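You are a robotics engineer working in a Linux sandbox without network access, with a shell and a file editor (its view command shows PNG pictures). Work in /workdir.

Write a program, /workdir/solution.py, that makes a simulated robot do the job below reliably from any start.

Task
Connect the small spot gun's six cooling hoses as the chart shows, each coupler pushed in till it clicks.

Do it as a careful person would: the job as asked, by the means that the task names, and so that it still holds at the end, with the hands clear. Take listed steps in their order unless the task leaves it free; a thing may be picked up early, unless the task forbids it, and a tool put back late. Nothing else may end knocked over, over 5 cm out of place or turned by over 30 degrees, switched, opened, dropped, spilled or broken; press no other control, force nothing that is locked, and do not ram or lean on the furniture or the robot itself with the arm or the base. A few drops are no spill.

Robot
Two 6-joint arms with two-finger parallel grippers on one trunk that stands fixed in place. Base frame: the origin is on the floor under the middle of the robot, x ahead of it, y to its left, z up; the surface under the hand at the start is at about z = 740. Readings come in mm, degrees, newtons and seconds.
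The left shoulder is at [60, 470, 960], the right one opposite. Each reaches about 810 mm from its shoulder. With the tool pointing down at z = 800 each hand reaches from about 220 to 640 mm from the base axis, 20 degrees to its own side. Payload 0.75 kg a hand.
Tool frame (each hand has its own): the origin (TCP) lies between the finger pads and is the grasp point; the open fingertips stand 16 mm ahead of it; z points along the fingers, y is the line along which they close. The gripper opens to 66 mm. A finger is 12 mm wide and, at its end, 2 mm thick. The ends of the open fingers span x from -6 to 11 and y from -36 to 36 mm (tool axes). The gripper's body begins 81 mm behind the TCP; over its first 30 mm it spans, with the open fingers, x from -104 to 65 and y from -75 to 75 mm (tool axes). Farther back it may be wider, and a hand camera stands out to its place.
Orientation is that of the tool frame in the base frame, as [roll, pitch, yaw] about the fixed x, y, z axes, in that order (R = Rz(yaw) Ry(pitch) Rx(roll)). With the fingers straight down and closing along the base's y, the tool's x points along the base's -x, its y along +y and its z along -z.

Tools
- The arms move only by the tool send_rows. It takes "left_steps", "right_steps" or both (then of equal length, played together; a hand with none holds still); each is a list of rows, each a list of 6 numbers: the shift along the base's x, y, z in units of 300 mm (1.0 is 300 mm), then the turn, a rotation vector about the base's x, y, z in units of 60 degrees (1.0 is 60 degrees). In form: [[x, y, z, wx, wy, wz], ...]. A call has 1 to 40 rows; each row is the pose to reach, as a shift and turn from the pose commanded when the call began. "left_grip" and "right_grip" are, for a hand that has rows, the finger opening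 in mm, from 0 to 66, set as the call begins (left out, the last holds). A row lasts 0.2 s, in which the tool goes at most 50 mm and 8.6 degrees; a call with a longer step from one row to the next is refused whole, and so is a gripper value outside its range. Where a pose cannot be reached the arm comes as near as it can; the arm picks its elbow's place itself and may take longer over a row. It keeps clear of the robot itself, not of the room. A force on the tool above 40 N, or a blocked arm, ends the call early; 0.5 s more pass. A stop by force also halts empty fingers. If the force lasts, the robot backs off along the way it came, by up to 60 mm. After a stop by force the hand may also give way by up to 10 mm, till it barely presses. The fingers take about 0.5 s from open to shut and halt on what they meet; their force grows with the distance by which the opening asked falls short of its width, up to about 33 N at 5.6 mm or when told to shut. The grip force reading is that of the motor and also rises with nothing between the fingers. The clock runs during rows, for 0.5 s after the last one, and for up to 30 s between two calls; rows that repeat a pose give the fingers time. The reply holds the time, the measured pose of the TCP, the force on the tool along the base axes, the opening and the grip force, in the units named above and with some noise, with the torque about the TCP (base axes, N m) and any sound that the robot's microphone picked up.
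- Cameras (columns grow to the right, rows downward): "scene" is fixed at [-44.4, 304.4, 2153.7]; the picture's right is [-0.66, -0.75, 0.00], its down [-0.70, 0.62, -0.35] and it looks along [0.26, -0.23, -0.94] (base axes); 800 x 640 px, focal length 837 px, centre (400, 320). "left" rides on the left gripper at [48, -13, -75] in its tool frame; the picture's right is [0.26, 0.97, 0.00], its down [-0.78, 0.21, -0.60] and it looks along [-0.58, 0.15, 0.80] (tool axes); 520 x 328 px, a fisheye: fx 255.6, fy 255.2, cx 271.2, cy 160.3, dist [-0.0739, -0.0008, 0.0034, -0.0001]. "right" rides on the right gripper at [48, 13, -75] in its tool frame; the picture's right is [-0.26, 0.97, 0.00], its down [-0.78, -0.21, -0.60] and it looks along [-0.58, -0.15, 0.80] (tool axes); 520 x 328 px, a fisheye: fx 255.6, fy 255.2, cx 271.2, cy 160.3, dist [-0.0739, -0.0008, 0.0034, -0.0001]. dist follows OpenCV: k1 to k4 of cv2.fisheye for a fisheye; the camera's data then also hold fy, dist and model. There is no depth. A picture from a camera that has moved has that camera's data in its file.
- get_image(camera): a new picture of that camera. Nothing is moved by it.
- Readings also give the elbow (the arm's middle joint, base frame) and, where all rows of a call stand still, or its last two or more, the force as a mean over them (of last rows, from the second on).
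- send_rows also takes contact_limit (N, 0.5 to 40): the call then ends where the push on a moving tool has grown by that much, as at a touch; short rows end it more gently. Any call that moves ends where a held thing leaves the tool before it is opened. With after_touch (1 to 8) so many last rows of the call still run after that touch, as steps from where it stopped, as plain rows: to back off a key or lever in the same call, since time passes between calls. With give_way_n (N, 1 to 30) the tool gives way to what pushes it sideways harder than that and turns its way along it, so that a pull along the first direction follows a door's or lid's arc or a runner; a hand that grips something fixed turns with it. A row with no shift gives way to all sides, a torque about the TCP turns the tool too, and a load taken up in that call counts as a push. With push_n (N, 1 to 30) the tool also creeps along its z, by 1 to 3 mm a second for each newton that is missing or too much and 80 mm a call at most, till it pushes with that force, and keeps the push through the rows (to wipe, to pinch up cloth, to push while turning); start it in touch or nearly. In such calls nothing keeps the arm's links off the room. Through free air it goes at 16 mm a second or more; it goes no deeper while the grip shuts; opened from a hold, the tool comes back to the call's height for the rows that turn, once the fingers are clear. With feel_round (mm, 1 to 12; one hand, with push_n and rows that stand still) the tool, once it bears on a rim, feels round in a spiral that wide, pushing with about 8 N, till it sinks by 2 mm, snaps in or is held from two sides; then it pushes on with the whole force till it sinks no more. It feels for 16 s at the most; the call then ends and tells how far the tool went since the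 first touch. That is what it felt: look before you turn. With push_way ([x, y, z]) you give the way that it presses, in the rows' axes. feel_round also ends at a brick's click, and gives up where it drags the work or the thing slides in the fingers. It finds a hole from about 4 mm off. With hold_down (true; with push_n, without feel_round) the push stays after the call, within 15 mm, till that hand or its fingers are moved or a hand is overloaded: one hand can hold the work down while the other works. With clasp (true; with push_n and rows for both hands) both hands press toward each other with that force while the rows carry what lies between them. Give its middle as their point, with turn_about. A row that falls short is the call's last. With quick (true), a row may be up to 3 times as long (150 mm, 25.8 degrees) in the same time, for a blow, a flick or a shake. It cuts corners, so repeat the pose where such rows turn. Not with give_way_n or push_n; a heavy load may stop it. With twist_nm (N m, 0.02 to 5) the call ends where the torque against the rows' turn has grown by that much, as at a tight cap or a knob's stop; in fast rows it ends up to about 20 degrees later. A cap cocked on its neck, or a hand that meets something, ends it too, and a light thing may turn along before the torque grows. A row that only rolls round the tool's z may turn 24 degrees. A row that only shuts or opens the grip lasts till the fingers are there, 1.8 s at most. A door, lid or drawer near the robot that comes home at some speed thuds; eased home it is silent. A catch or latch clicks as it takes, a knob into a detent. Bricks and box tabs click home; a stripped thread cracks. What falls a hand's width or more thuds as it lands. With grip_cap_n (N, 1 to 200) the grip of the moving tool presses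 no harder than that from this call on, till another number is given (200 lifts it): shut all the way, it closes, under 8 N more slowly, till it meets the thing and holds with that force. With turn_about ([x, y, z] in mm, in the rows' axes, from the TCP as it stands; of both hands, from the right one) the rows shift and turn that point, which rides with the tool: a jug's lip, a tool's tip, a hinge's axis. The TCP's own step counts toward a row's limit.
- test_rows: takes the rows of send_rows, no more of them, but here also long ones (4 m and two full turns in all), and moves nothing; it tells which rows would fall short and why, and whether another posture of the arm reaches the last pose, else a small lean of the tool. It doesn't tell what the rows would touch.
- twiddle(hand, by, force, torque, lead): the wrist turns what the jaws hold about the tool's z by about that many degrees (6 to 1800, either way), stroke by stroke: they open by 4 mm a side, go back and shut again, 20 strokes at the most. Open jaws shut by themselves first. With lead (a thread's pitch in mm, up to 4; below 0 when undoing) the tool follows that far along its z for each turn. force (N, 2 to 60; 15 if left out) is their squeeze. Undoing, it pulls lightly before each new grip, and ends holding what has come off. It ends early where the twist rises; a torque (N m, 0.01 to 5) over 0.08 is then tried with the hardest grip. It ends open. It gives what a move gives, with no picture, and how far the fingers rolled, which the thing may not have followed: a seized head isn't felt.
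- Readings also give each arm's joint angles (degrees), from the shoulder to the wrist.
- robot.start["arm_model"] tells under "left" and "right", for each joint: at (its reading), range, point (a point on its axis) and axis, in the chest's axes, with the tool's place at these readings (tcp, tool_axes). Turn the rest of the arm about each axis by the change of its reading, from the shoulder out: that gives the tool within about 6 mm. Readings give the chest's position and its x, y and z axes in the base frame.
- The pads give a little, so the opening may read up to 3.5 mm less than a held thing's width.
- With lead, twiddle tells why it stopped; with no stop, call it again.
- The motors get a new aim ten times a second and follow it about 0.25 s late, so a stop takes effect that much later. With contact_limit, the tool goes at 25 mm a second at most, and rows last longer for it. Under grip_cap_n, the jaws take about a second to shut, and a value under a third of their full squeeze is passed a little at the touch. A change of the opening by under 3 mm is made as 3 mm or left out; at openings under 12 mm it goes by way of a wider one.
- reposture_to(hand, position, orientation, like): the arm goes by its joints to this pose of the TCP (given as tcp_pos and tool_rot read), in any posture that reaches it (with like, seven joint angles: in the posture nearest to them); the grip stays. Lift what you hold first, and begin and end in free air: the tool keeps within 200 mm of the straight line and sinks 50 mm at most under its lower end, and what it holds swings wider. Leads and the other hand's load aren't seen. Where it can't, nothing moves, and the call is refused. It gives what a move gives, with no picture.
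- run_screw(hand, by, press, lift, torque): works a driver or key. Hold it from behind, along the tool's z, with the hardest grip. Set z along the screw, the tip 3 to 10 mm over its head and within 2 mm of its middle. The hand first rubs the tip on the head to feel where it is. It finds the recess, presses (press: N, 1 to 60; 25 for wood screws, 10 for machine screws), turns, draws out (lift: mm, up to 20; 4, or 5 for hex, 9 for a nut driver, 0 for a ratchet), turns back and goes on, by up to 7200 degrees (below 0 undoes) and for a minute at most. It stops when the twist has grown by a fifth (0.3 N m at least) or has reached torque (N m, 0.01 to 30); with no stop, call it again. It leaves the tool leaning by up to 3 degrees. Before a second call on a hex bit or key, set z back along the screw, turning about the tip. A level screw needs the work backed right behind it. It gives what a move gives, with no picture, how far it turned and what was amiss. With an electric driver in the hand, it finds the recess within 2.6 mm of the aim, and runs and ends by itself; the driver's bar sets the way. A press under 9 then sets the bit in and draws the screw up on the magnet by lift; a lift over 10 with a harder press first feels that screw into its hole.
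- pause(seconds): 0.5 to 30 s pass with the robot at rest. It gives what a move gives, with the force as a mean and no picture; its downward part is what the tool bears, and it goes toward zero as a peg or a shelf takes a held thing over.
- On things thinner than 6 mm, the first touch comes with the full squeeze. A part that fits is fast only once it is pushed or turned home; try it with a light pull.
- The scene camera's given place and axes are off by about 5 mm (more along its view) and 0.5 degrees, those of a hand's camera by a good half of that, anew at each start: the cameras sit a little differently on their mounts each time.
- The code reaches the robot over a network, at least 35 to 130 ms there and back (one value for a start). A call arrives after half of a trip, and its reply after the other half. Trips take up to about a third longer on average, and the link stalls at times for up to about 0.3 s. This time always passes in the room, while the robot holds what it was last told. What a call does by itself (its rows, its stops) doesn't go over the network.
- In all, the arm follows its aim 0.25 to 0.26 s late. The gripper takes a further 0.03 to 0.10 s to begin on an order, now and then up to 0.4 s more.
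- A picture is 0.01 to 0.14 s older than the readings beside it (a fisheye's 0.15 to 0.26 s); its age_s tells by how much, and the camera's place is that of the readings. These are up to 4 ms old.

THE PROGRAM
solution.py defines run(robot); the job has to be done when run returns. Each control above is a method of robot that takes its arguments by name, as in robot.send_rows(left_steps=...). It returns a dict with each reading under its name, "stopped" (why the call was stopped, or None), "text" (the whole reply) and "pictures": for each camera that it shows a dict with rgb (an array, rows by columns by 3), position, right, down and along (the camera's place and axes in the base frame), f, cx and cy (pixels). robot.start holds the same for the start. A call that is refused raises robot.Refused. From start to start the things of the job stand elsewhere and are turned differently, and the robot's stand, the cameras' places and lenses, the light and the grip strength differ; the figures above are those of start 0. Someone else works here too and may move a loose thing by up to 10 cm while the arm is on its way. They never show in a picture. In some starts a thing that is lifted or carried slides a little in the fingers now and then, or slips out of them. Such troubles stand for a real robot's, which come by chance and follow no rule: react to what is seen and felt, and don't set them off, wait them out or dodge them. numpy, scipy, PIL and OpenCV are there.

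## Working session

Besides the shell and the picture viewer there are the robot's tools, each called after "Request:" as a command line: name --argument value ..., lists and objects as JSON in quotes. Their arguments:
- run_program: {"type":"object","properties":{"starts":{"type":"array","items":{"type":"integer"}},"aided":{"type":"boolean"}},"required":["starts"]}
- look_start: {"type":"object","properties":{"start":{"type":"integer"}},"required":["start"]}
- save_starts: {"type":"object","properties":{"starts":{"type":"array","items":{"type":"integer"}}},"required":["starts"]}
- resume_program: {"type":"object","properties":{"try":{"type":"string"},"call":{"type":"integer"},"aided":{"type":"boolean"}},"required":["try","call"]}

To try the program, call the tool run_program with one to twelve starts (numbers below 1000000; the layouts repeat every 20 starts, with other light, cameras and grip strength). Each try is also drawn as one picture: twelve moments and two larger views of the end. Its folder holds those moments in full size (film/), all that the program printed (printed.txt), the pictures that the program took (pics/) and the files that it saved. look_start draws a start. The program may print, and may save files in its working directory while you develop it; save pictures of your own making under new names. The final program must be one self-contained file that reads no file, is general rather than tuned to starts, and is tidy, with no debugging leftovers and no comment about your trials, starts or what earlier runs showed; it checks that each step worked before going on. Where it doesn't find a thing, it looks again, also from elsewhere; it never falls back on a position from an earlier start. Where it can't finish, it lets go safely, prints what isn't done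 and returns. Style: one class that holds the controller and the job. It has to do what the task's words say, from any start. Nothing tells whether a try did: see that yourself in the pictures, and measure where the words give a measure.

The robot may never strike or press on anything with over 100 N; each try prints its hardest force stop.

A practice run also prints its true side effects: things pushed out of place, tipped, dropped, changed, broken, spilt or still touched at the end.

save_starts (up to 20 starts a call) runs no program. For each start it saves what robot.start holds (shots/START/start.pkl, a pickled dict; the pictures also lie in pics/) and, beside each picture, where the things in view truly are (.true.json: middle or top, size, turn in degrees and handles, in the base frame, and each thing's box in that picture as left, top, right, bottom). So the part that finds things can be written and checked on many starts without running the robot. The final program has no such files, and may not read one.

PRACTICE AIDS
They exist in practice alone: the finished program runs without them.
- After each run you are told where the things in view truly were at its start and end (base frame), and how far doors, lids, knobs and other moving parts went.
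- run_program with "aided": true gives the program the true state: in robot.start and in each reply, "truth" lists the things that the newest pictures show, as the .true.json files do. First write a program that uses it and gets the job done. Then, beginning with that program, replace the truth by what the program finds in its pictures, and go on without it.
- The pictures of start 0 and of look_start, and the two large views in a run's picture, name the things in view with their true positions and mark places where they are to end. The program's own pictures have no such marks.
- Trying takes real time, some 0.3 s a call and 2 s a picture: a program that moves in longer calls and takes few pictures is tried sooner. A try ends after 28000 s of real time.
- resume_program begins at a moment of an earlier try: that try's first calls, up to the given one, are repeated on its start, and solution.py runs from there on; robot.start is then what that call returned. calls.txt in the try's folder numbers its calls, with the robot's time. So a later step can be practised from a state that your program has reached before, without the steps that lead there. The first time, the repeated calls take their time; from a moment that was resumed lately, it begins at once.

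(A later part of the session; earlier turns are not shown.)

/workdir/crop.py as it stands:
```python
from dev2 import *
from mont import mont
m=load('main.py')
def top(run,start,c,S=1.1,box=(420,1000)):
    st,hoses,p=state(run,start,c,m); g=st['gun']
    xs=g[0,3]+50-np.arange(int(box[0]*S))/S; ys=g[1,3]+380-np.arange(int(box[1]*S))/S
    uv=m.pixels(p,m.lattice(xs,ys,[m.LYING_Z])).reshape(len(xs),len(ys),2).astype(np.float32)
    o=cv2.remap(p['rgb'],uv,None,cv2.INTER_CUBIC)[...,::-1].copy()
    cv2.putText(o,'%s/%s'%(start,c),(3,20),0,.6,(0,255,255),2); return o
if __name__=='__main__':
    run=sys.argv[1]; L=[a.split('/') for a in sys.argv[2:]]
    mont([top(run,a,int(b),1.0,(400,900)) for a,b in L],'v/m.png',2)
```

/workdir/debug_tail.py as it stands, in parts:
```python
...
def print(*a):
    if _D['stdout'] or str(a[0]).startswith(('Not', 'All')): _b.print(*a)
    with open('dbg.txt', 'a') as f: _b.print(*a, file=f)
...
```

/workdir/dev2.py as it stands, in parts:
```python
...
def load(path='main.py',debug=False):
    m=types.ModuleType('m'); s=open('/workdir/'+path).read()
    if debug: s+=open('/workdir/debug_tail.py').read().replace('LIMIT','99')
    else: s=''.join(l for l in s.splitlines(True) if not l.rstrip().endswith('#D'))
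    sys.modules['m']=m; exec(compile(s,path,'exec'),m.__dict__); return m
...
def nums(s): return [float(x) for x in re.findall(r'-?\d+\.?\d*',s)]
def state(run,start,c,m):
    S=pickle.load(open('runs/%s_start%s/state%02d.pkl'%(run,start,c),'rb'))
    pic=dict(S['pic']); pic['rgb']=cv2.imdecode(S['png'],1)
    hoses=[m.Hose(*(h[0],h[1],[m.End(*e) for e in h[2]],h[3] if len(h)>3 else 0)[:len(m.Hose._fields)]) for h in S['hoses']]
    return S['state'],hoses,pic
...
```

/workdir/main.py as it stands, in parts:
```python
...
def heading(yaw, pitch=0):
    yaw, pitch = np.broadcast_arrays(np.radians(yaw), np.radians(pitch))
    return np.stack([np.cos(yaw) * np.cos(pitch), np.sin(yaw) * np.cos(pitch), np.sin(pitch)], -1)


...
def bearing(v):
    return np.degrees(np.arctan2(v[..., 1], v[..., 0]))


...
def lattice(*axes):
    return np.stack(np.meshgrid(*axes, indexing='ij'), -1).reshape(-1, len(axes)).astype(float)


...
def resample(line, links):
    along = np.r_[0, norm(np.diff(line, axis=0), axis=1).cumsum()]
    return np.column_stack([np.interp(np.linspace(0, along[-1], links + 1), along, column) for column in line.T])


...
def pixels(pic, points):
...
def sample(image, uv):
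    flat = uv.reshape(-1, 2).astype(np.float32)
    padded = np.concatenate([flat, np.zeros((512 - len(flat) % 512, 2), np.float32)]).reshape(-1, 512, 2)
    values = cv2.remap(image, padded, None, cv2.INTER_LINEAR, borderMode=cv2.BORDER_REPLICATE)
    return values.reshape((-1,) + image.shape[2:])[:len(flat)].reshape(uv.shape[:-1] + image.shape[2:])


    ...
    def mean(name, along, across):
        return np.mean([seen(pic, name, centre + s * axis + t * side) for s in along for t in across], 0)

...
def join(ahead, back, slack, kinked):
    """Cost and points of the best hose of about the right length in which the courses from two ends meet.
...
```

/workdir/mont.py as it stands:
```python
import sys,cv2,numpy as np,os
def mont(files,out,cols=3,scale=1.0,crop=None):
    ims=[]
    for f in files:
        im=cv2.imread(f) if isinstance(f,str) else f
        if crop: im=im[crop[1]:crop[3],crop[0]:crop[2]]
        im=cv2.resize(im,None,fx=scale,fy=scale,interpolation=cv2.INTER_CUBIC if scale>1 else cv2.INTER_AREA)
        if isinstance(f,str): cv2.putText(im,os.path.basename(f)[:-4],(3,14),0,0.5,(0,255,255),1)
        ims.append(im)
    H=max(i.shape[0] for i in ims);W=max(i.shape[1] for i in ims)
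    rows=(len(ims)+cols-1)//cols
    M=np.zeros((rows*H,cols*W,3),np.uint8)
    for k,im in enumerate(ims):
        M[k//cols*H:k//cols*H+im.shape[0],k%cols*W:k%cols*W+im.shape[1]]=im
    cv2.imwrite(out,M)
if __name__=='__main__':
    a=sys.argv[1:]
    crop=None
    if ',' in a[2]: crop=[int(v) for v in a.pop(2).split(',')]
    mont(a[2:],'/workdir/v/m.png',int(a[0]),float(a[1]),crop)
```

```bash
cd /workdir && cat > t24.py <<'EOF'
import pickle,numpy as np,sys
O=pickle.load(open('tmp/rt%s.pkl'%sys.argv[1],'rb'))
for kind in (0,1,2):
    rows=[(h[3][0],h[3][1],s,c,h) for s,c,R,diff,t in O for r in R.values() for h in r[0][1] if sum(bool(e[2]) for e in h[2])==kind]
    print(kind,len(rows),np.percentile([r[0] for r in rows],[10,50,75,90,97,100]).round(),np.percentile([r[1] for r in rows],[50,75,90,97,100]))
    if kind<2: print('  ',' '.join('%s/%d%s:%d+%d%s'%(s,c,h[0][0],a,b,'?'*int(h[2][1][1]==0)) for a,b,s,c,h in rows if a+b>22 or h[2][1][1]==0))
print([(s,c,diff) for s,c,R,diff,t in O if diff])
print('astray',[(s,c) for s,c,R,diff,t in O for r in R.values() for h in r[0][1] if h[2][0][2] and h[2][1][2] and h[2][0][2]+h[2][1][2] not in 'A1A 2C2 3E3 B4B 5D5 6F6'])
EOF
python3 t24.py 022
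```

```text
0 535 [ 6.  7.  9. 13. 17. 43.] [ 0.  0.  0.  0. 46.]
   0/3b:16+0? 2/11r:19+0? 2/12r:20+0? 2/13r:23+0? 2/14r:14+0? 3/4r:14+3? 3/6r:12+0? 3/10r:12+0? 4/5b:12+0? 6/6r:15+15? 6/7r:12+9? 7/1r:10+16 7/1r:10+0? 7/1r:10+0? 7/8b:13+0? 7/14b:6+46 8/2r:22+0 8/20r:10+29? 8/20r:10+29? 8/21r:42+7 8/22r:10+34? 8/22r:15+36? 8/23r:16+0? 8/24r:16+0? 8/25r:18+0? 8/26r:12+29 9/1r:16+0? 9/8r:11+0? 11/5r:11+0? 11/7b:14+1?
1 101 [ 6. 10. 12. 15. 17. 20.] [ 0.  0.  0. 11. 46.]
   0/14r:15+0? 3/11r:14+30 4/15r:17+11? 6/6r:12+15 7/14b:15+46? 7/16b:20+0? 8/20b:19+0? 11/6r:11+0?
2 450 [ 8. 11. 15. 19. 23. 39.] [ 0.    0.    0.    2.53 29.  ]
[('2', 17, [frozenset({'1', 'A'})]), ('7', 1, [frozenset({None, (328, -142)}), frozenset({None, (356, 346)})]), ('8', 21, [frozenset({(480, 206), (366, -118)})])]
astray []
```

```bash
cd /workdir && python3 rv.py 022 7/1 7/14 8/20 8/21 8/22 3/11 4/15 6/6
```

```text
(no output)
```

View /workdir/v/m.png

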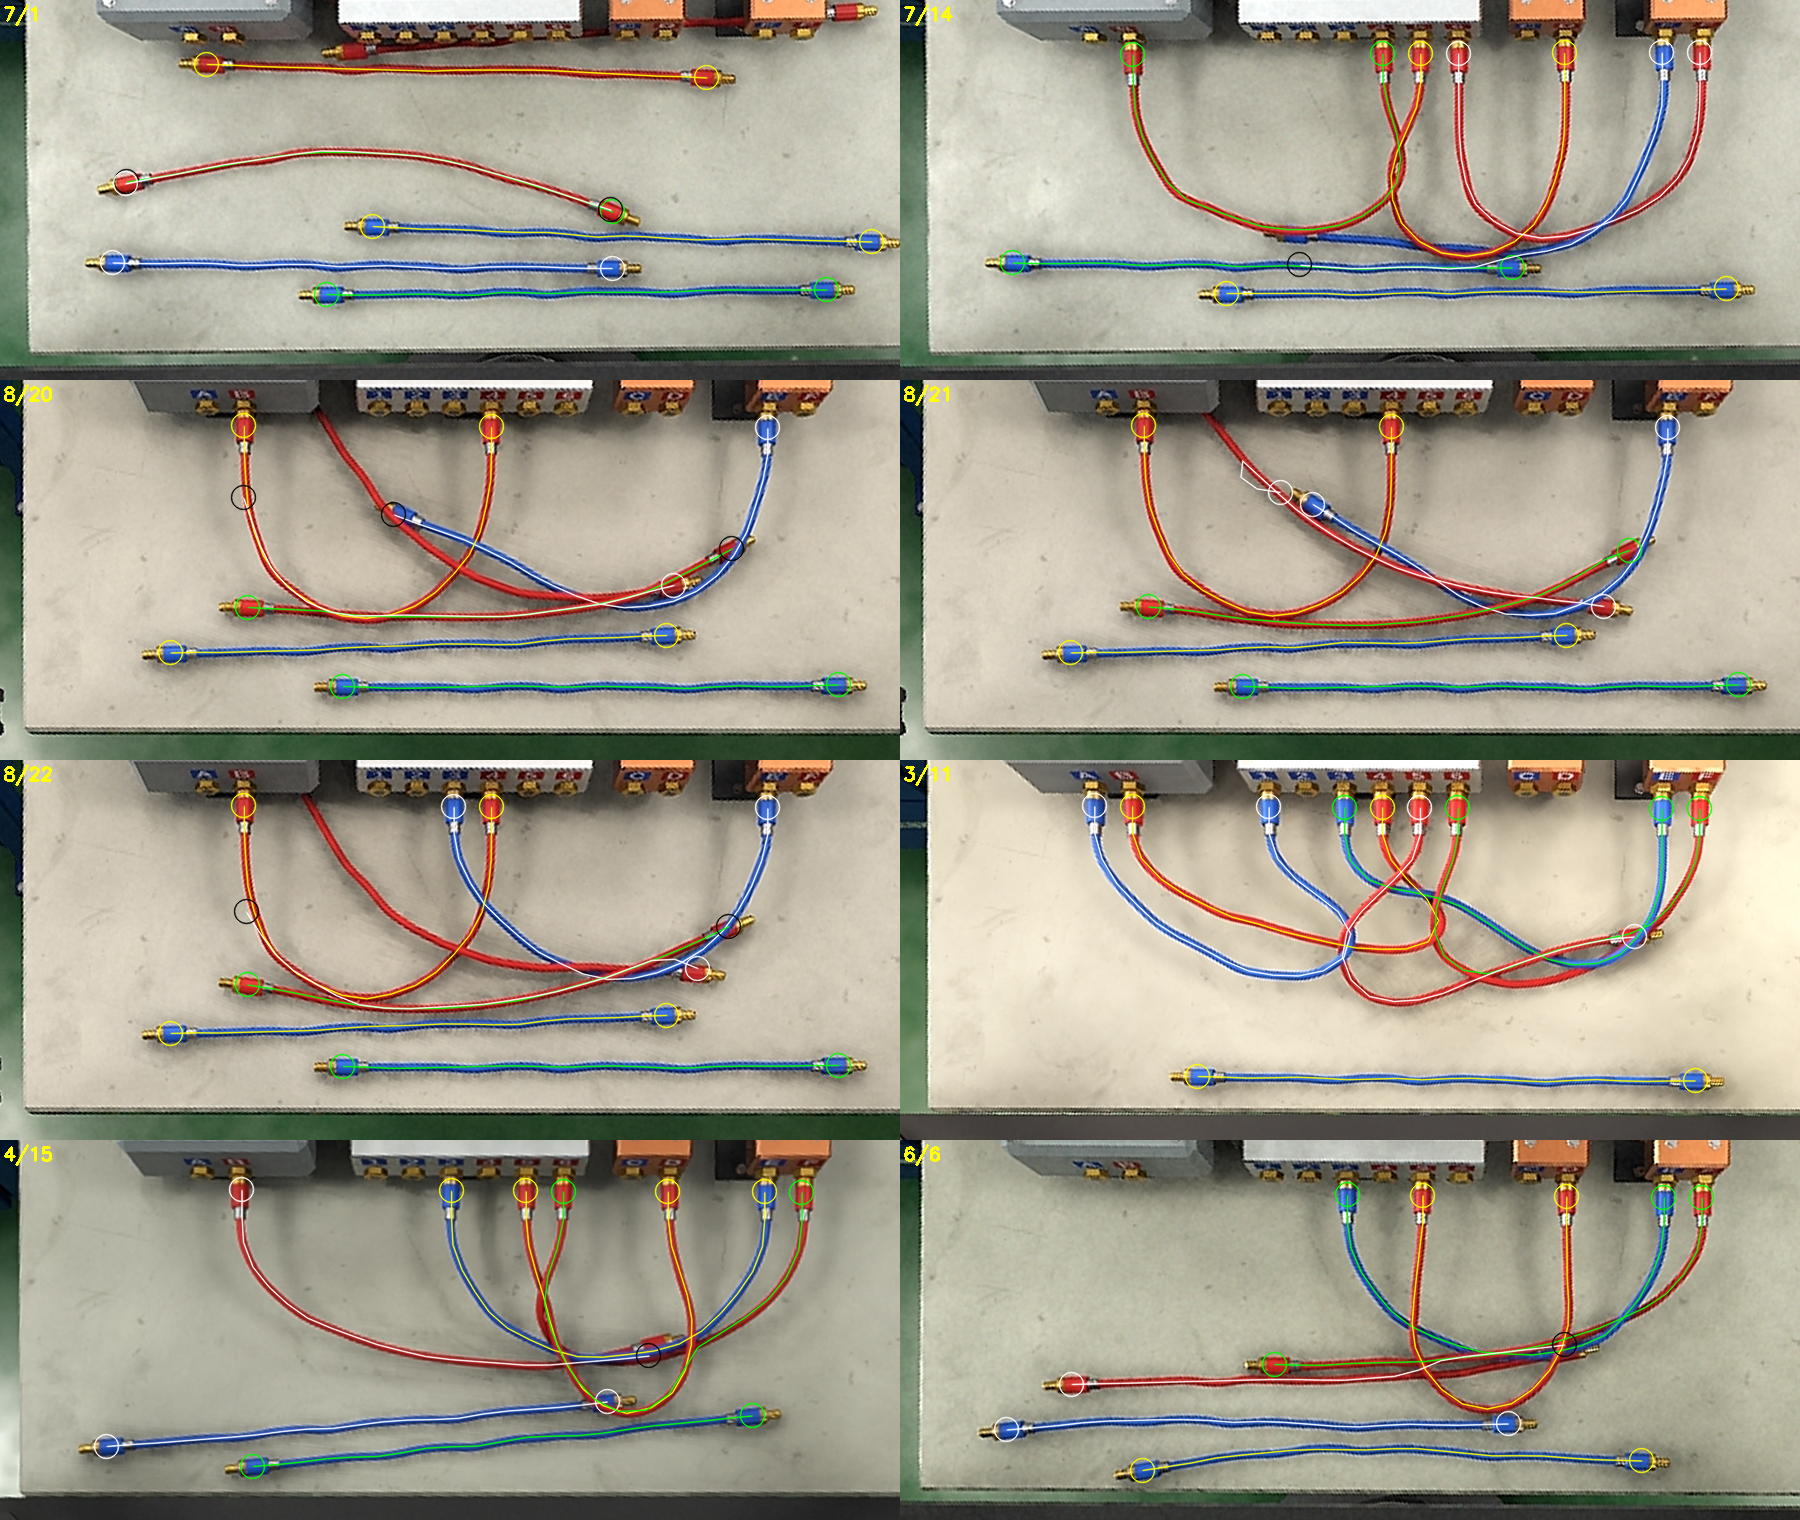

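```bash
cd /workdir && show(){ echo "--- $1/$2"; awk -v c="$2" '/^== /{p=($2==c)} p' runs/022_start$1/dbg.txt | grep -v -E ' tip \[[^t]*$|press|option|^  red|^  blue|hover' | cut -c1-170; }; for a in 0/14 2/13 2/14 6/14 11/3 11/4 11/6 5/9 4/22 9/5 9/12; do show ${a%/*} ${a#*/}; done; python3 mont.py 2 1 runs/022_start0/top14.jpg runs/022_start2/top13.jpg runs/022_start6/top14.jpg runs/022_start11/top04.jpg runs/022_start11/top06.jpg runs/022_start4/top22.jpg runs/022_start9/top05.jpg runs/022_start11/top03.jpg
```

```text
--- 0/14
== 14 t=620 real=1005 -71 right red (252,-174) yaw -47 hose tilt 20 lean 0 flip -> ~ (248,-222) yaw -93
  near: fit [  7.3  20.5 -10.1] [ 0.   0.  -3.3] 1.0
   at [  0.4   0.5 -11.2] [-4.6, -13.0, 15.1]
   at [  0.7  -3.2 -10.6] [-7.9, -21.7, 32.8]
   !! 636.4 right ['stopped in row 2 (right hand): the force on the tool passed its limit at 40 N (the re']
   at [  0.6  -2.5 -10.9] [-2.1, -3.5, 6.0]
   !! 637.7 right ['stopped in row 3 (right hand): the force on the tool passed its limit at 46 N (the re']
   at [  0.7  -2.5 -10.9] [-2.0, -4.3, 6.2]
  width 6.9 12.4
   !! 649.1 right ['stopped in row 1 (right hand): the force on the tool passed its limit at 56 N (the re']
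--- 2/13
== 13 t=606 real=1031 212 left red (322,86) yaw -93 hose tilt 20 lean -12 -> ~ (331,110) yaw -167
  near: fit [-12.3 -21.8  -9.1] [0.  0.  0.3] 0.86
   at [ -0.1   0.2 -10.4] [-5.3, 8.9, 8.9]
   at [ 0.1  0.7 -8.6] [-6.9, 16.5, 20.1]
   !! 622.4 left ['stopped in row 2 (left hand): the force on the tool passed its limit at 40 N (the rea']
   at [ 0.1  0.8 -8.8] [0.0, 1.4, 6.5]
   at [-0.1  0.9 -8.6] [-8.8, 21.3, 23.1]
  width 6.3 28.6
--- 2/14
== 14 t=648 real=1111 205 left red (275,35) yaw -131 hose tilt 20 lean 0 -> ~ (289,33) yaw -69
  near: fit [-16.9 -15.2 -12.5] [-0.  -0.   1.1] 1.0
   at [  0.7   0.2 -12.1] [-5.1, 14.5, 12.9]
   at [  0.3   6.  -11.9] [-8.3, 25.5, 23.5]
   at [  0.1   6.3 -11.7] [5.1, 13.6, 36.8]
   !! 665.2 left ['stopped in row 2 (left hand): the force on the tool passed its limit at 50 N (the rea']
   at [  0.5   5.6 -12.1] [-1.3, 1.2, 5.0]
  width 6.3 29.6
--- 6/14
== 14 t=617 real=1057 -71 left blue (266,62) yaw -105 hose tilt 20 lean 0 -> ~ (319,109) yaw -90
  near: fit [  0.1 -22.4  -7.6] [-0.  -0.  -3.4] 0.78
   at [-0.9  0.4 -7.2] [-5.7, 8.9, 6.1]
   at [-1.2  1.3 -5.4] [-9.6, 18.6, 15.2]
   at [-1.3  1.9 -5.2] [-7.7, 19.9, 24.4]
   !! 633.5 left ['stopped in row 2 (left hand): the force on the tool passed its limit at 40 N (the rea']
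   at [-1.   1.2 -5.4] [-2.2, 3.3, 3.2]
  width 6.6 28.8
--- 11/3
== 3 t=138 real=192 138 right red (413,-375) yaw -105 end tilt 12 lean 10 -> D 0
  near: fit [ 0.9 -0.7 -5.8] [ 0.  -1.2 -0.6] 0.64
   at [  2.9   3.8 -16.3] [-14.6, -2.0, 23.0]
   at [  2.7   5.7 -13.1] [-9.7, 4.9, 38.5]
   !! 154.3 right ['stopped in row 2 (right hand): the force on the tool passed its limit at 40 N (the re']
   at [  2.8   6.6 -15. ] [-4.1, 1.0, 9.4]
   at [  3.2   6.9 -13.5] [-6.0, 3.3, 34.2]
  FAILED
   !! 156.3 right ['stopped in row 2 (right hand): the force on the tool passed its limit at 45 N (the re']
   !! 157.9 right ['stopped in row 3 (right hand): the held thing left the tool; the commanded pose is no']
--- 11/4
== 4 t=165 real=238 149 right red (449,-259) yaw -104 hose tilt 20 lean 0 flip -> ~ (419,-194) yaw -93
  near: fit [ 9.8  0.9 -8.6] [ 0.   0.  -3.2] 1.0
   at [ -0.4  -2.2 -10.1] [-10.9, -4.5, 9.9]
   at [-0.3 -4.2 -9.5] [-19.2, -13.0, 23.2]
   !! 180.9 right ['stopped in row 3 (right hand): the force on the tool passed its limit at 40 N (the re']
   at [ -0.3  -4.2 -10. ] [-0.3, -0.2, 4.4]
   at [-0.5 -4.7 -9.4] [-14.8, -14.1, 27.8]
  width 6.7 21.5
--- 11/6
== 6 t=247 real=374 -67 right red (424,-60) yaw 66 hose tilt 20 lean 0 -> ~ (383,-190) yaw 100
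  near: fit [ 8.2  3.5 -6.6] [-0.   0.   0.7] 1.0
   at [-0.8 -0.6 -8.2] [-9.8, -9.3, 5.7]
   at [-3.3 -0.8 -7.4] [-12.2, -14.7, 11.9]
   at [-3.3 -1.1 -7.2] [-20.8, -23.8, 24.2]
   !! 263.1 right ['stopped in row 2 (right hand): the force on the tool passed its limit at 40 N (the re']
   at [-4.3 -1.  -7.2] [2.4, 1.2, 2.7]
  width 6.1 18.6
--- 5/9
== 9 t=350 real=643 27 left red (342,158) yaw 94 hose tilt 0 lean 12 flip -> ~ (370,145) yaw 148
  near: fit [ 0.5 -8.8  0.9] [-0.  -0.  -7.9] 0.47
   at [-0.1  0.1 -7.2] [2.5, -0.9, 4.5]
   at [ 0.1  0.2 -4.9] [1.8, -0.7, 7.7]
   at [-0.   0.8 -4.5] [2.9, 2.0, 15.2]
   at [ 0.1  1.  -4. ] [5.9, 0.1, 22.2]
  width 3.5 16.1
   !! 389.8 left ['stopped in row 9 (left hand): the force on the tool passed its limit at 46 N (the rea']
   !! 391.0 left ['stopped in row 4 (left hand): the force on the tool passed its limit at 48 N (the rea']
   !! 392.3 left ['stopped in row 4 (left hand): the force on the tool passed its limit at 49 N (the rea']
--- 4/22
== 22 t=920 real=1505 -65 right blue (270,45) yaw -92 hose tilt 20 lean 0 flip -> ~ (345,103) yaw -135
  near: fit [-13.3  14.7  -9.1] [ 0.  -0.  -2.1] 0.56
   at [ 2.   1.  -7.8] [-5.6, -14.8, 6.8]
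   at [-2.1 -1.5 -6.1] [-9.2, -21.8, 11.2]
   at [-2.6 -1.9 -5.7] [-10.0, -30.5, 20.7]
   !! 937.3 right ["ow 1: the arm would meet the robot's body; short by 4.0 mm and 0.0 degrees)", 'stopped in row 2 (right hand): the force on the tool passed its limit a
   at [-2.8 -1.8 -6. ] [1.1, 0.5, 1.6]
  width 6.9 15.4
--- 9/5
== 5 t=235 real=400 176 right red (400,-388) yaw -76 end tilt 20 lean 0 -> F 0
  near: fit [ -5.6 -16.4  -6.9] [ 0.   0.4 -1.1] 0.73
   at [ 0.5  1.4 -6.3] [-8.5, -2.5, 4.8]
   at [ 0.4 -1.2 -3. ] [1.9, 2.4, 4.9]
   at [ 0.7 -1.2 -1.7] [-15.9, -4.5, 13.3]
   at [ 0.4 -1.2 -1.5] [-4.6, 5.3, 22.8]
   !! 253.6 right ['stopped in row 1 (right hand): the force on the tool passed its limit at 54 N (the re']
  width 15.5 32.6
  FAILED
--- 9/12
== 12 t=556 real=962 -89 right blue (274,-234) yaw -70 end tilt 12 lean 0 -> C 0
  near: fit [ -2.2 -16.7  -4.5] [ 0.  -2.5 -0.2] 0.67
   at [ 1.5 -0.5 -8.8] [-9.7, -9.1, 11.9]
   at [ 1.2  0.2 -7.6] [-4.5, 6.6, 30.6]
   !! 570.0 right ['stopped in row 2 (right hand): the force on the tool passed its limit at 50 N (the re']
   at [ 1.3 -0.5 -8.2] [-2.2, 1.9, 8.8]
   at [ 1.2  0.3 -7.5] [-15.3, -10.4, 33.6]
  FAILED
```

View /workdir/v/m.png

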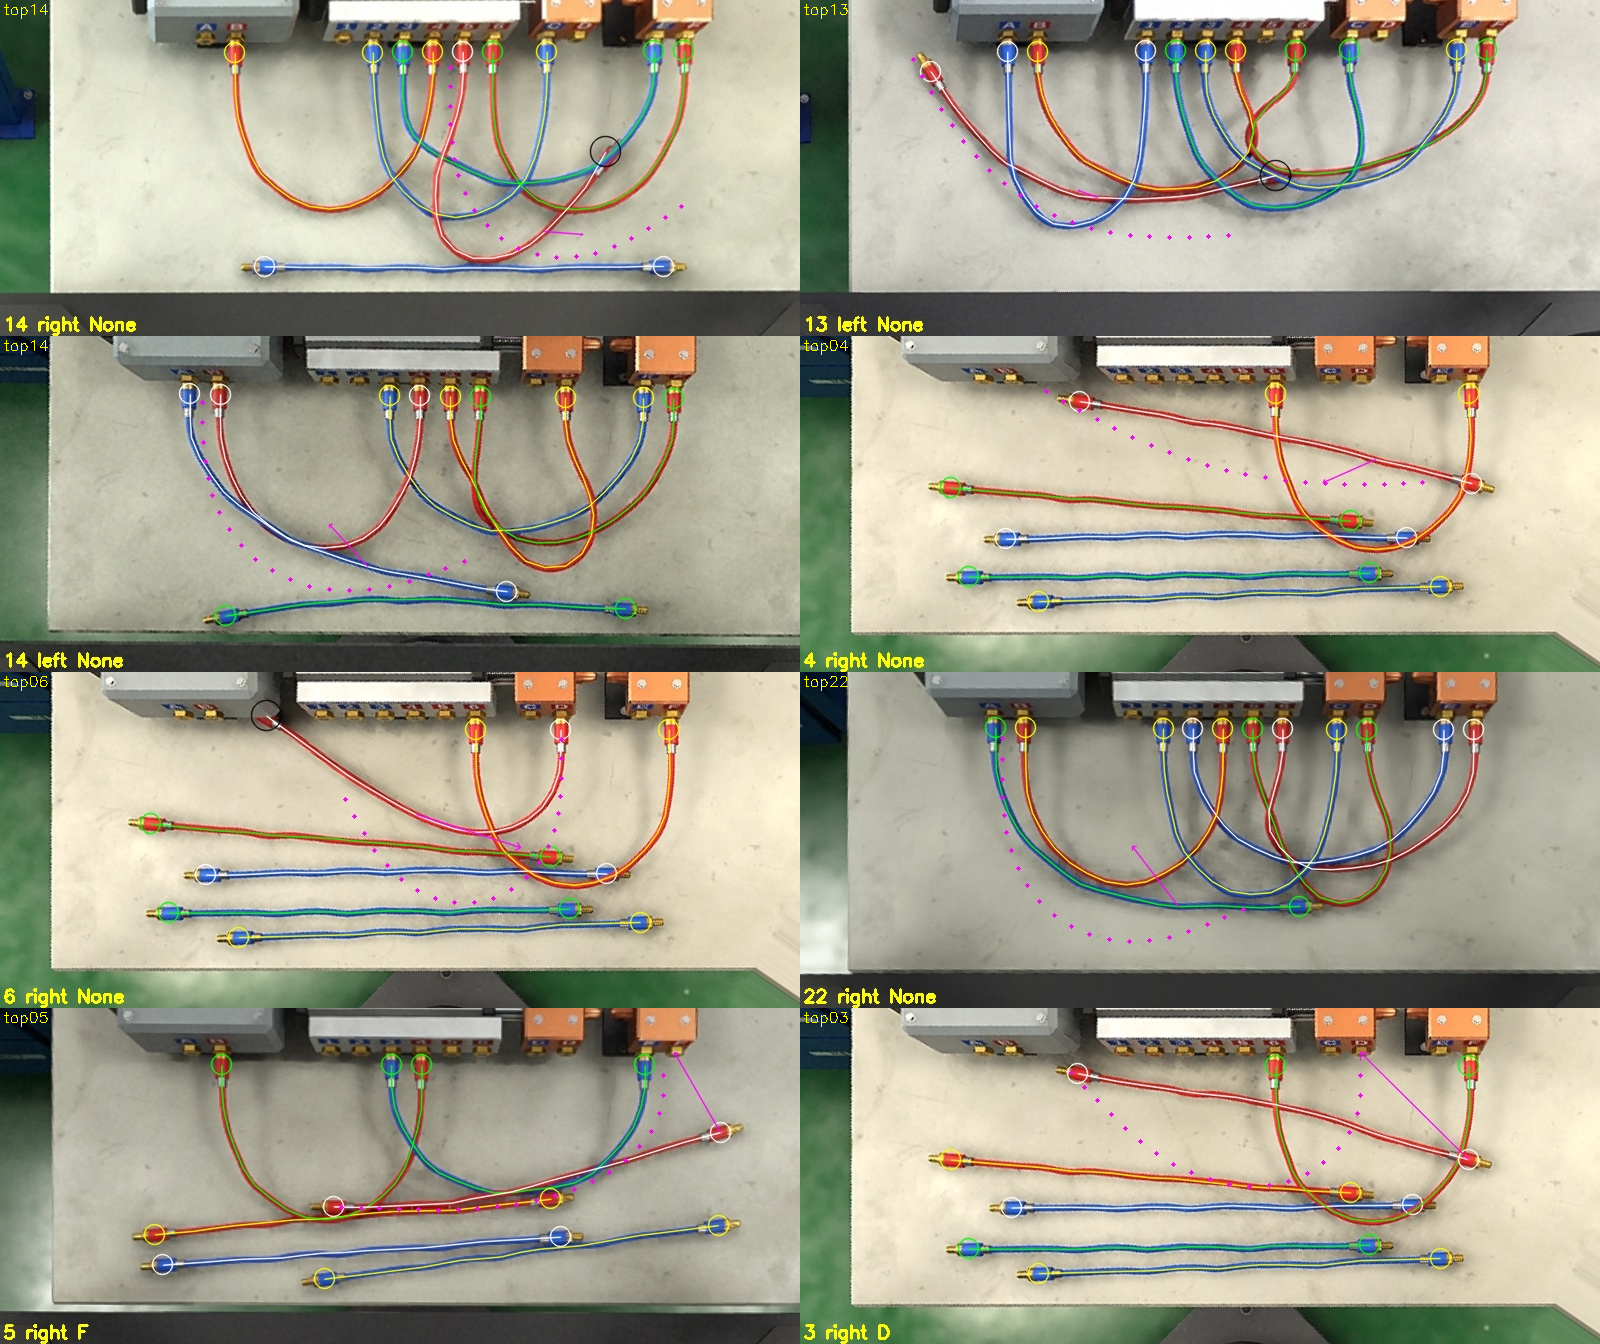

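```bash
cd /workdir && cat > t25.py <<'EOF'
from dev2 import *
run=sys.argv[1]
for kind in ('hose','end'):
  rows=[]
  for d in sorted(glob.glob('runs/%s_start*'%run)):
    T=open(d+'/dbg.txt').read(); zs=[nums(l)[2] for c in T.split('\n== ')[1:] if ' end ' in c.split('\n')[0] for l in c.split('\n') if l.startswith('  near')]
    for c in T.split('\n== ')[1:]:
        h=c.split('\n')[0]; L=c.split('\n')
        if ' %s '%kind not in h or '   at' not in c: continue
        hov=nums([l for l in L if l.startswith('  hover')][0]); near=nums([l for l in L if l.startswith('  near')][0]); at=[nums(l) for l in L if l.startswith('   at')]
        rows.append((d.split('start')[-1]+'/'+h.split()[0],hov[6],near[2],np.median(zs),near[6],[a[2] for a in at],at[-1][5],re.findall(r'width (\S+)',c)[:1]))
  if kind=='hose':
    for r in rows: print('%s hover z %.1f near z %.1f (ends %.1f) share %.2f'%r[:5],*r[5:])
  else: print(len(rows),[(r[0],r[5],r[6]) for r in rows if r[6]>14])
EOF
python3 t25.py 022
```

```text
0/2 hover z -2.9 near z -6.3 (ends -3.8) share 0.58 [-6.9, -4.1, -4.0, -4.0] 18.7 ['6.7']
0/9 hover z -4.4 near z 0.3 (ends -3.8) share 0.89 [-7.2, 0.2, -0.6] 3.1 ['4.0']
0/14 hover z -7.1 near z -10.1 (ends -3.8) share 1.00 [-11.2, -10.6, -10.9, -10.9] 6.2 ['6.9']
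1/21 hover z -2.0 near z 0.4 (ends -2.3) share 0.94 [-7.5, -2.7, -0.0] 6.9 ['5.4']
10/4 hover z 0.3 near z 5.0 (ends -3.1) share 0.83 [-7.5, -2.4, -2.2, -1.7] 3.2 ['6.4']
10/14 hover z -2.3 near z -4.4 (ends -3.1) share 0.67 [-7.1, -2.1, -0.9] 5.0 ['6.2']
11/4 hover z -3.9 near z -8.6 (ends -5.2) share 1.00 [-10.1, -9.5, -10.0, -9.4] 27.8 ['6.7']
11/6 hover z -7.9 near z -6.6 (ends -5.2) share 1.00 [-8.2, -7.4, -7.2, -7.2] 2.7 ['6.1']
11/10 hover z 1.4 near z 1.1 (ends -5.2) share 0.50 [-5.3, -3.2, 0.3] 5.2 ['6.3']
2/1 hover z -0.9 near z -0.7 (ends -4.2) share 0.50 [-5.7, -1.5, -1.2] 7.1 ['6.3']
2/13 hover z -5.0 near z -9.1 (ends -4.2) share 0.86 [-10.4, -8.6, -8.8, -8.6] 23.1 ['6.3']
2/14 hover z -9.2 near z -12.5 (ends -4.2) share 1.00 [-12.1, -11.9, -11.7, -12.1] 5.0 ['6.3']
3/11 hover z -4.7 near z -6.3 (ends -4.0) share 0.72 [-8.1, -6.6, -6.1, -5.7] 23.6 ['6.5']
4/12 hover z -2.4 near z -2.8 (ends -4.4) share 0.39 [-6.0, -1.0, -0.3] 4.4 ['6.6']
4/15 hover z -6.5 near z -5.2 (ends -4.4) share 1.00 [-6.4, -1.5, -0.3] 5.7 ['5.7']
4/22 hover z -5.5 near z -9.1 (ends -4.4) share 0.56 [-7.8, -6.1, -5.7, -6.0] 1.6 ['6.9']
5/6 hover z -3.6 near z -1.1 (ends -5.1) share 0.50 [-7.9, -2.5, -2.1, -1.6] 14.1 ['5.6']
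5/8 hover z 3.9 near z 1.9 (ends -5.1) share 0.50 [-6.0, -3.7, -2.9, -2.5] 11.4 ['6.6']
5/9 hover z 0.9 near z 0.9 (ends -5.1) share 0.47 [-7.2, -4.9, -4.5, -4.0] 22.2 ['3.5']
5/11 hover z 0.9 near z 1.6 (ends -5.1) share 0.40 [-8.0, -1.7, -0.6] 5.3 ['3.8']
5/24 hover z -3.7 near z -0.5 (ends -5.1) share 0.39 [-7.3, -3.4, -0.3] 5.3 ['3.1']
5/29 hover z -2.0 near z -1.2 (ends -5.1) share 0.50 [-7.4, -2.1, 0.4] 4.0 ['0.0']
5/31 hover z -1.8 near z -0.0 (ends -5.1) share 0.50 [-9.1, -5.9, -5.8, -5.6] 21.5 ['0.0']
5/34 hover z -0.7 near z -0.5 (ends -5.1) share 0.50 [-7.5, -1.4, -0.9] 7.1 ['0.0']
6/10 hover z -0.1 near z -0.8 (ends -3.1) share 0.39 [-6.6, -1.3, 0.1] 4.7 ['6.9']
6/14 hover z -4.6 near z -7.6 (ends -3.1) share 0.78 [-7.2, -5.4, -5.2, -5.4] 3.2 ['6.6']
7/4 hover z -4.0 near z -4.7 (ends -2.8) share 0.44 [-6.3, -2.4, -1.7, -1.6] 13.9 ['6.2']
7/9 hover z -1.4 near z -0.0 (ends -2.8) share 0.83 [-7.1, -2.3, 0.1] 4.2 ['5.9']
7/14 hover z -4.5 near z -4.8 (ends -2.8) share 0.39 [-6.7, -1.1, -0.3] 4.7 ['6.7']
7/16 hover z -4.8 near z -4.6 (ends -2.8) share 0.50 [-7.2, -3.3, -3.0, -2.9] 9.3 ['9.5']
8/2 hover z -1.9 near z -3.5 (ends -3.3) share 0.42 [-6.5, -2.9, -2.3, -1.8] 14.6 ['6.8']
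8/8 hover z -1.6 near z 3.8 (ends -3.3) share 0.54 [-6.9, -2.9, -0.6] 6.6 ['6.1']
8/12 hover z -5.1 near z -3.5 (ends -3.3) share 0.58 [-7.9, -4.4, -4.0, -3.7] 17.8 ['11.8']
8/13 hover z 1.7 near z 5.2 (ends -3.3) share 0.47 [-8.4, -2.6, -1.0] 6.3 ['6.1']
8/16 hover z -6.7 near z -6.2 (ends -3.3) share 0.86 [-9.2, -2.9, -2.6, -2.5] 15.2 ['5.3']
8/20 hover z 2.8 near z 4.6 (ends -3.3) share 0.69 [-6.9, -1.4, -0.0] 5.3 ['12.9']
8/25 hover z -1.8 near z 1.4 (ends -3.3) share 0.89 [-6.9, -1.3, 0.8] 4.5 ['5.3']
168 [('0/4', [-7.2, -2.7, -1.7, -1.6], 18.6), ('10/3', [-9.6, -7.9, -6.8, -6.4], 23.2), ('11/3', [-16.3, -13.1, -15.0, -13.5], 34.2), ('11/9', [-8.2, -7.1, -6.1, -5.9], 25.1), ('3/4', [-9.8, -4.3, -4.0, -3.7], 15.7), ('3/9', [-9.2, -5.7, -3.1, -1.5], 15.8), ('4/8', [-7.0, -5.3, -5.2, -5.1], 15.1), ('4/9', [-7.3, -5.8, -4.5, -3.7], 16.0), ('4/17', [-6.7, -3.3, -1.7, -1.6], 14.4), ('4/20', [-8.3, -6.2, -6.0, -5.3], 19.6), ('6/6', [-6.9, -5.3, -4.9, -4.4], 14.9), ('7/2', [-7.6, -2.3, -1.9, -1.8], 16.2), ('7/8', [-8.5, -7.0, -5.8, -5.4], 23.0), ('7/15', [-13.8, -11.5, -11.1, -11.2], 28.5), ('9/2', [-7.7, -4.5, -4.2, -3.4], 14.4), ('9/3', [-12.9, -3.5, -3.3, -3.0], 17.9), ('9/5', [-6.3, -3.0, -1.7, -1.5], 22.8), ('9/6', [-7.3, -4.8, -3.5, -2.9], 14.9), ('9/8', [-7.1, -2.6, -1.2, -1.1], 16.0), ('9/10', [-7.4, -2.6, -2.5, -2.4], 17.6), ('9/11', [-7.4, -2.7, -1.3, -1.2], 16.0), ('9/12', [-8.8, -7.6, -8.2, -7.5], 33.6)]
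```

```bash
cd /workdir && cat > t26.py <<'EOF'
from crop import *
from numpy.linalg import norm
from scipy.spatial import KDTree
def rough(pic,hose,other):
    line=m.resample(hose.shape,250); near=KDTree(m.resample(other.shape,250)[:,:2]).query(line[1:,:2])[0]<7
    side=m.heading(m.bearing(np.gradient(line,axis=0))+90)
    v=m.sample(pic['rgb'].astype(np.float32),m.pixels(pic,line+np.array([-2,0,2])[:,None,None]*side))
    return norm(np.diff(v,axis=1),axis=-1).mean(0)[near].sum(),near.sum(),line[1:][near]
ims=[]
for run,s,c in [('022',s,1) for s in range(12)]+[('022',s,3) for s in (1,2,4,5,6,7,8,9)]:
    st,H,p=state(run,s,c,m); H=[h for h in H if not h.ends[0].socket]
    for i,a in enumerate(H):
        for b in H[:i]:
            ra,n,P=rough(p,a,b); rb,n2,_=rough(p,b,a)
            if n>3 and n2>3:
                C=P[len(P)//2]; S=4; xs=C[0]+25-np.arange(50*S)/S; ys=C[1]+45-np.arange(90*S)/S
                uv=m.pixels(p,m.lattice(xs,ys,[m.HOSE_Z])).reshape(len(xs),len(ys),2).astype(np.float32)
                o=cv2.remap(p['rgb'],uv,None,cv2.INTER_CUBIC)[...,::-1].copy()
                t=a if ra<rb else b; L=m.resample(t.shape,100); L=L[norm(L-C,axis=1)>28]
                for q in L: cv2.circle(o,(int((C[1]+45-q[1])*S),int((C[0]+25-q[0])*S)),2,(0,255,255),-1)
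                cv2.putText(o,'%s/%d %.0f %.0f'%(s,c,min(ra,rb),max(ra,rb)),(3,16),0,.55,(0,0,0),2); ims.append(o)
print(len(ims)); mont(ims[:45],'v/m.png',5)
EOF
python3 t26.py
```

```text
34
```

View /workdir/v/m.png

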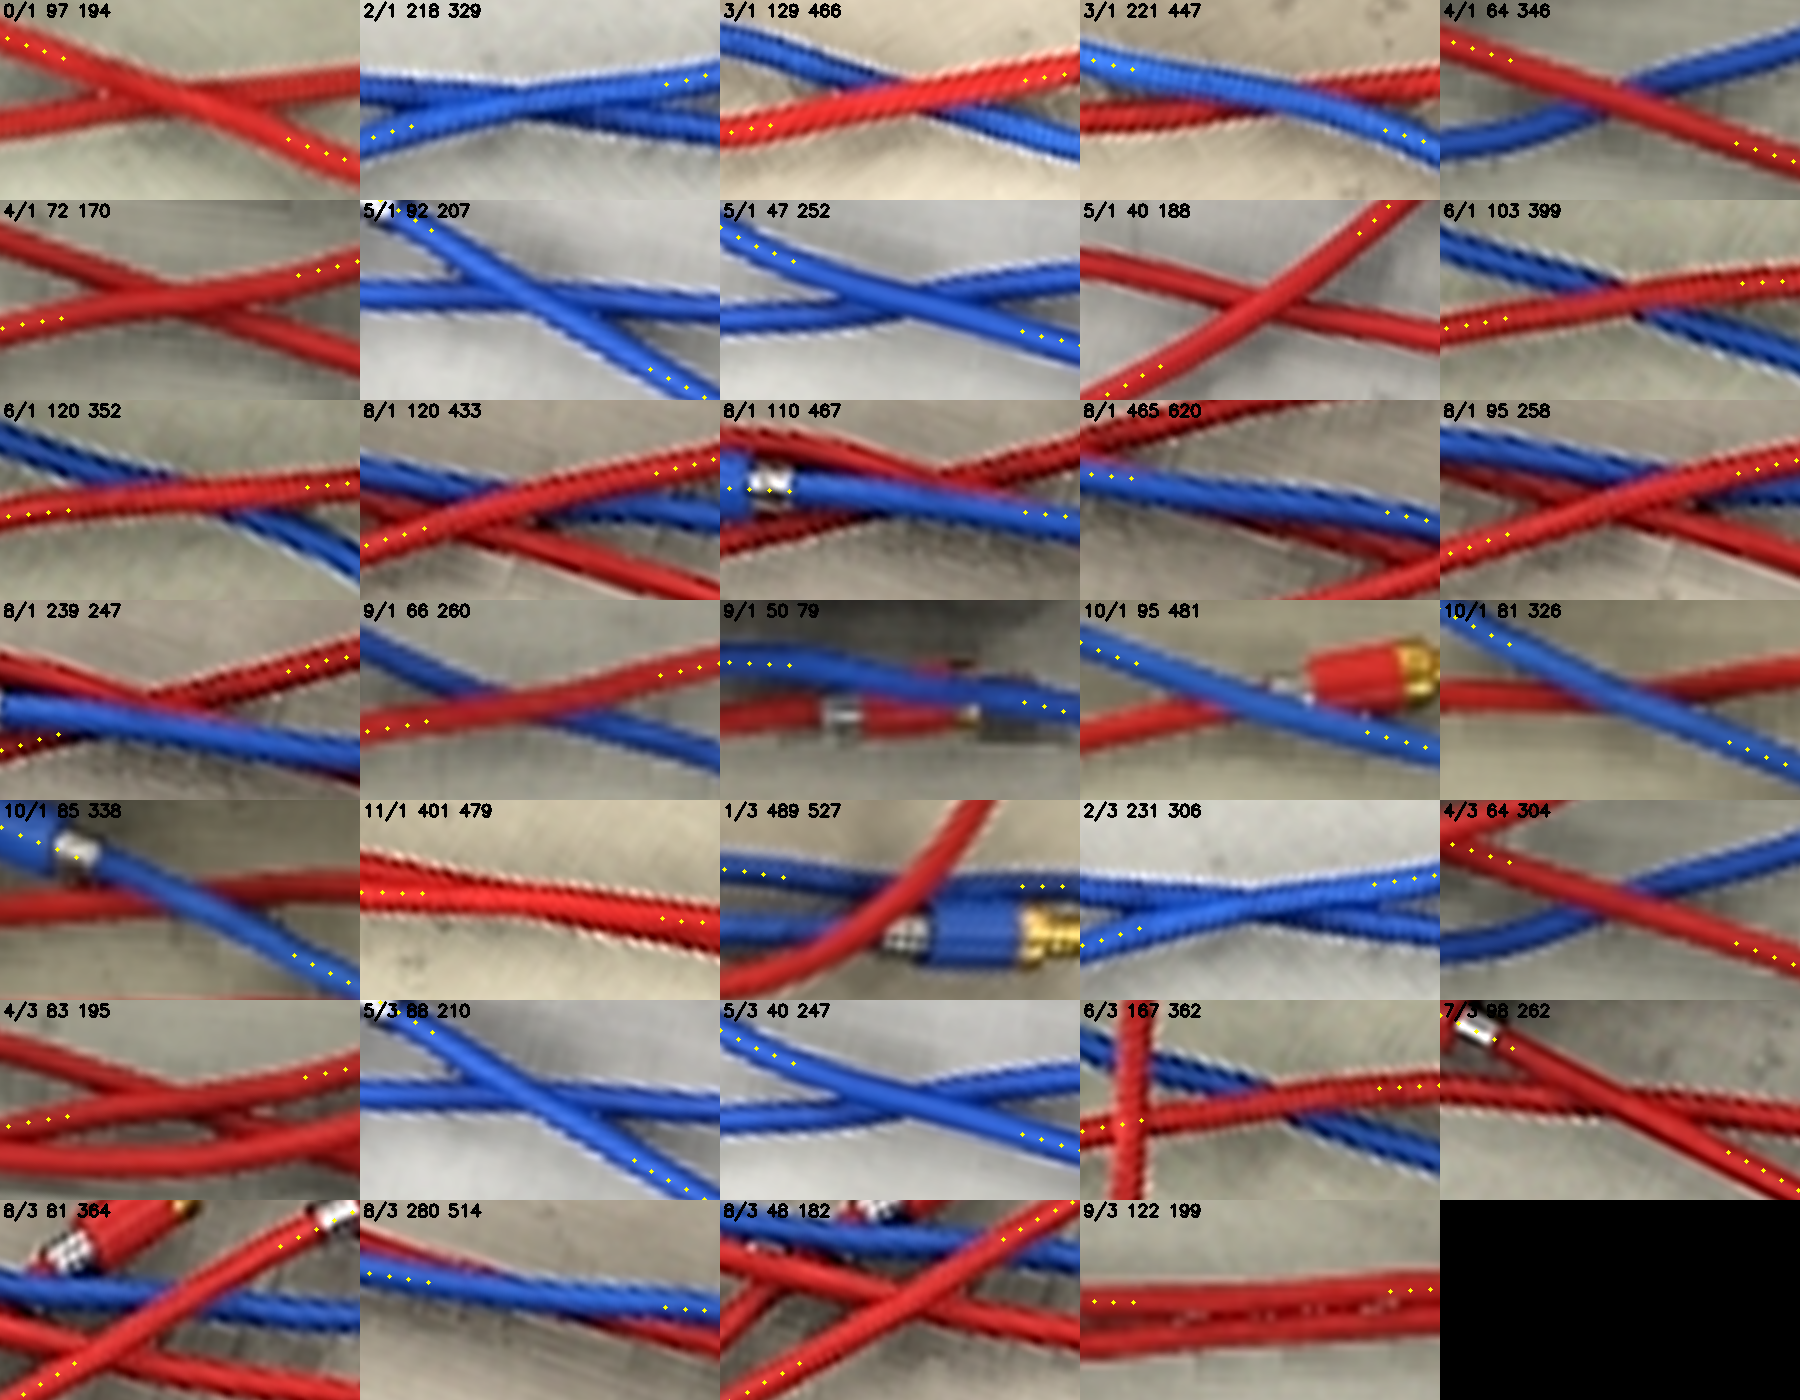

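```bash
cd /workdir && awk -v c=9 '/^== /{p=($2==c||$2==c+1)} p' runs/022_start5/dbg.txt | grep -v option | cut -c1-200; python3 - <<'EOF'
from crop import *
L=pickle.load(open('runs/022_start5/log.pkl','rb'))['log']
for c,h,cmd,side,r in L:
    if c==9: print(r['t'],cmd[:3,3].round(),r[h+'_tcp_pos'],r[h+'_tool_rot'],r[h+'_ft_force'],r[h+'_width'])
st,H,p=state('022',5,10,m)
mont([cv2.resize(p['rgb'][...,::-1][100:500,100:600],None,fx=1.6,fy=1.6),cv2.imread('runs/022_start5/top09.jpg')],'v/m.png',2)
EOF
```

```text
== 9 t=350 real=643 27 left red (342,158) yaw 94 hose tilt 0 lean 12 flip -> ~ (370,145) yaw 148
  hover: reg [ 0.8 -8.8 -0.3] 0.75 fit [ 0.4 -8.8  0.9] [-0.  -0.  -7.7] 0.69
  near: fit [ 0.5 -8.8  0.9] [-0.  -0.  -7.9] 0.47
   at [-0.1  0.1 -7.2] [2.5, -0.9, 4.5]
   at [ 0.1  0.2 -4.9] [1.8, -0.7, 7.7]
   at [-0.   0.8 -4.5] [2.9, 2.0, 15.2]
   at [ 0.1  1.  -4. ] [5.9, 0.1, 22.2]
  width 3.5 16.1
   !! 389.8 left ['stopped in row 9 (left hand): the force on the tool passed its limit at 46 N (the rea']
   !! 391.0 left ['stopped in row 4 (left hand): the force on the tool passed its limit at 48 N (the rea']
   !! 392.3 left ['stopped in row 4 (left hand): the force on the tool passed its limit at 49 N (the rea']
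  blue [-42, -25, -22, 55] [[((319, -74), 0.89), ((267, 419), 0.78)], [((308, -264), 0.9), ((406, 222), 0.0)], [((341, -224), 0.91), ((371, 270), 0.0)]]
  red [262, 291, 295, 309] [[((388, -63), 0.93), ((418, 432), 0.0)], ['5', ((416, 430), 0.0)], [((412, 220), 0.54), ((765, 23), 0.0)]]
== 10 t=392 real=737 32 left red (416,356) yaw 90 hose tilt 0 lean 12 flip -> ~ (385,328) yaw 111
  hover: reg [ 4.7 -0.8  0.3] 0.38 fit [ 3.5 -0.8 -0.2] [-0.  -0.  -1.5] 0.47
  FAILED
  blue [-70, -54, -53, -50] [[((319, -74), 0.88), ((267, 419), 0.77)], [((307, -265), 0.9), ((404, 224), 0.84)], [((341, -224), 0.9), ((373, 272), 0.72)]]
  red [-26, -10, -10, -8] [[((414, 432), 0.88), ((388, -63), 0.93)], ['B', '4'], ['5', ((472, 300), 0.0)]]
362.4 [356. 173. 800.] [352.0, 163.3, 805.5] [-167.2, -4.0, 98.3] [2.8, -3.0, 3.7] 44.4
363.9 [354. 156. 775.] [350.2, 146.5, 780.1] [-168.4, 0.4, 91.4] [2.4, -1.1, 5.3] 26.2
365.2 [351. 155. 762.] [347.2, 146.0, 767.6] [-168.1, 0.5, 91.1] [2.5, -0.9, 4.5] 26.2
366.4 [350. 155. 757.] [346.8, 146.2, 765.3] [-168.1, 0.6, 90.6] [1.8, -0.7, 7.7] 13.3
367.4 [348. 155. 753.] [347.3, 146.0, 764.8] [-168.2, 0.5, 91.3] [2.9, 2.0, 15.2] 12.9
368.3 [347. 155. 748.] [347.4, 146.1, 764.3] [-168.2, 0.7, 91.0] [5.9, 0.1, 22.2] 12.2
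370.2 [347. 155. 748.] [349.4, 145.7, 763.9] [-168.6, 1.0, 90.6] [5.1, 1.2, 18.9] 3.5
373.4 [346. 150. 872.] [342.9, 144.3, 859.9] [-178.7, -2.0, 98.4] [11.0, -8.2, -6.5] 3.1
376.9 [377. 141. 831.] [371.1, 135.3, 832.6] [179.4, -2.9, 152.3] [-1.6, 4.5, 2.6] 3.1
378.6 [377. 149. 773.] [372.2, 138.6, 778.9] [-179.9, -0.4, 152.9] [1.7, -1.8, 5.9] 3.1
379.9 [381. 151. 758.] [374.7, 140.9, 763.9] [179.8, -0.4, 152.7] [0.2, -0.4, 4.2] 3.1
385.7 [381. 151. 758.] [374.1, 141.3, 762.2] [180.0, -0.5, 152.9] [1.0, -1.3, 4.1] 25.2
387.1 [387. 145. 816.] [374.7, 141.2, 800.9] [180.0, -0.5, 152.8] [-0.9, 0.4, -8.3] 25.2
389.8 [ 199.  541. 1055.] [364.2, 188.3, 923.1] [178.6, -1.0, 156.2] [0.8, 1.4, -10.6] 24.1
391.0 [ 199.  540. 1055.] [361.1, 198.3, 920.9] [179.3, -0.8, 156.7] [-0.9, 3.2, -7.6] 24.5
392.3 [ 199.  540. 1055.] [360.4, 209.1, 925.2] [179.0, 0.1, 156.8] [2.5, -0.5, -9.6] 24.1
```

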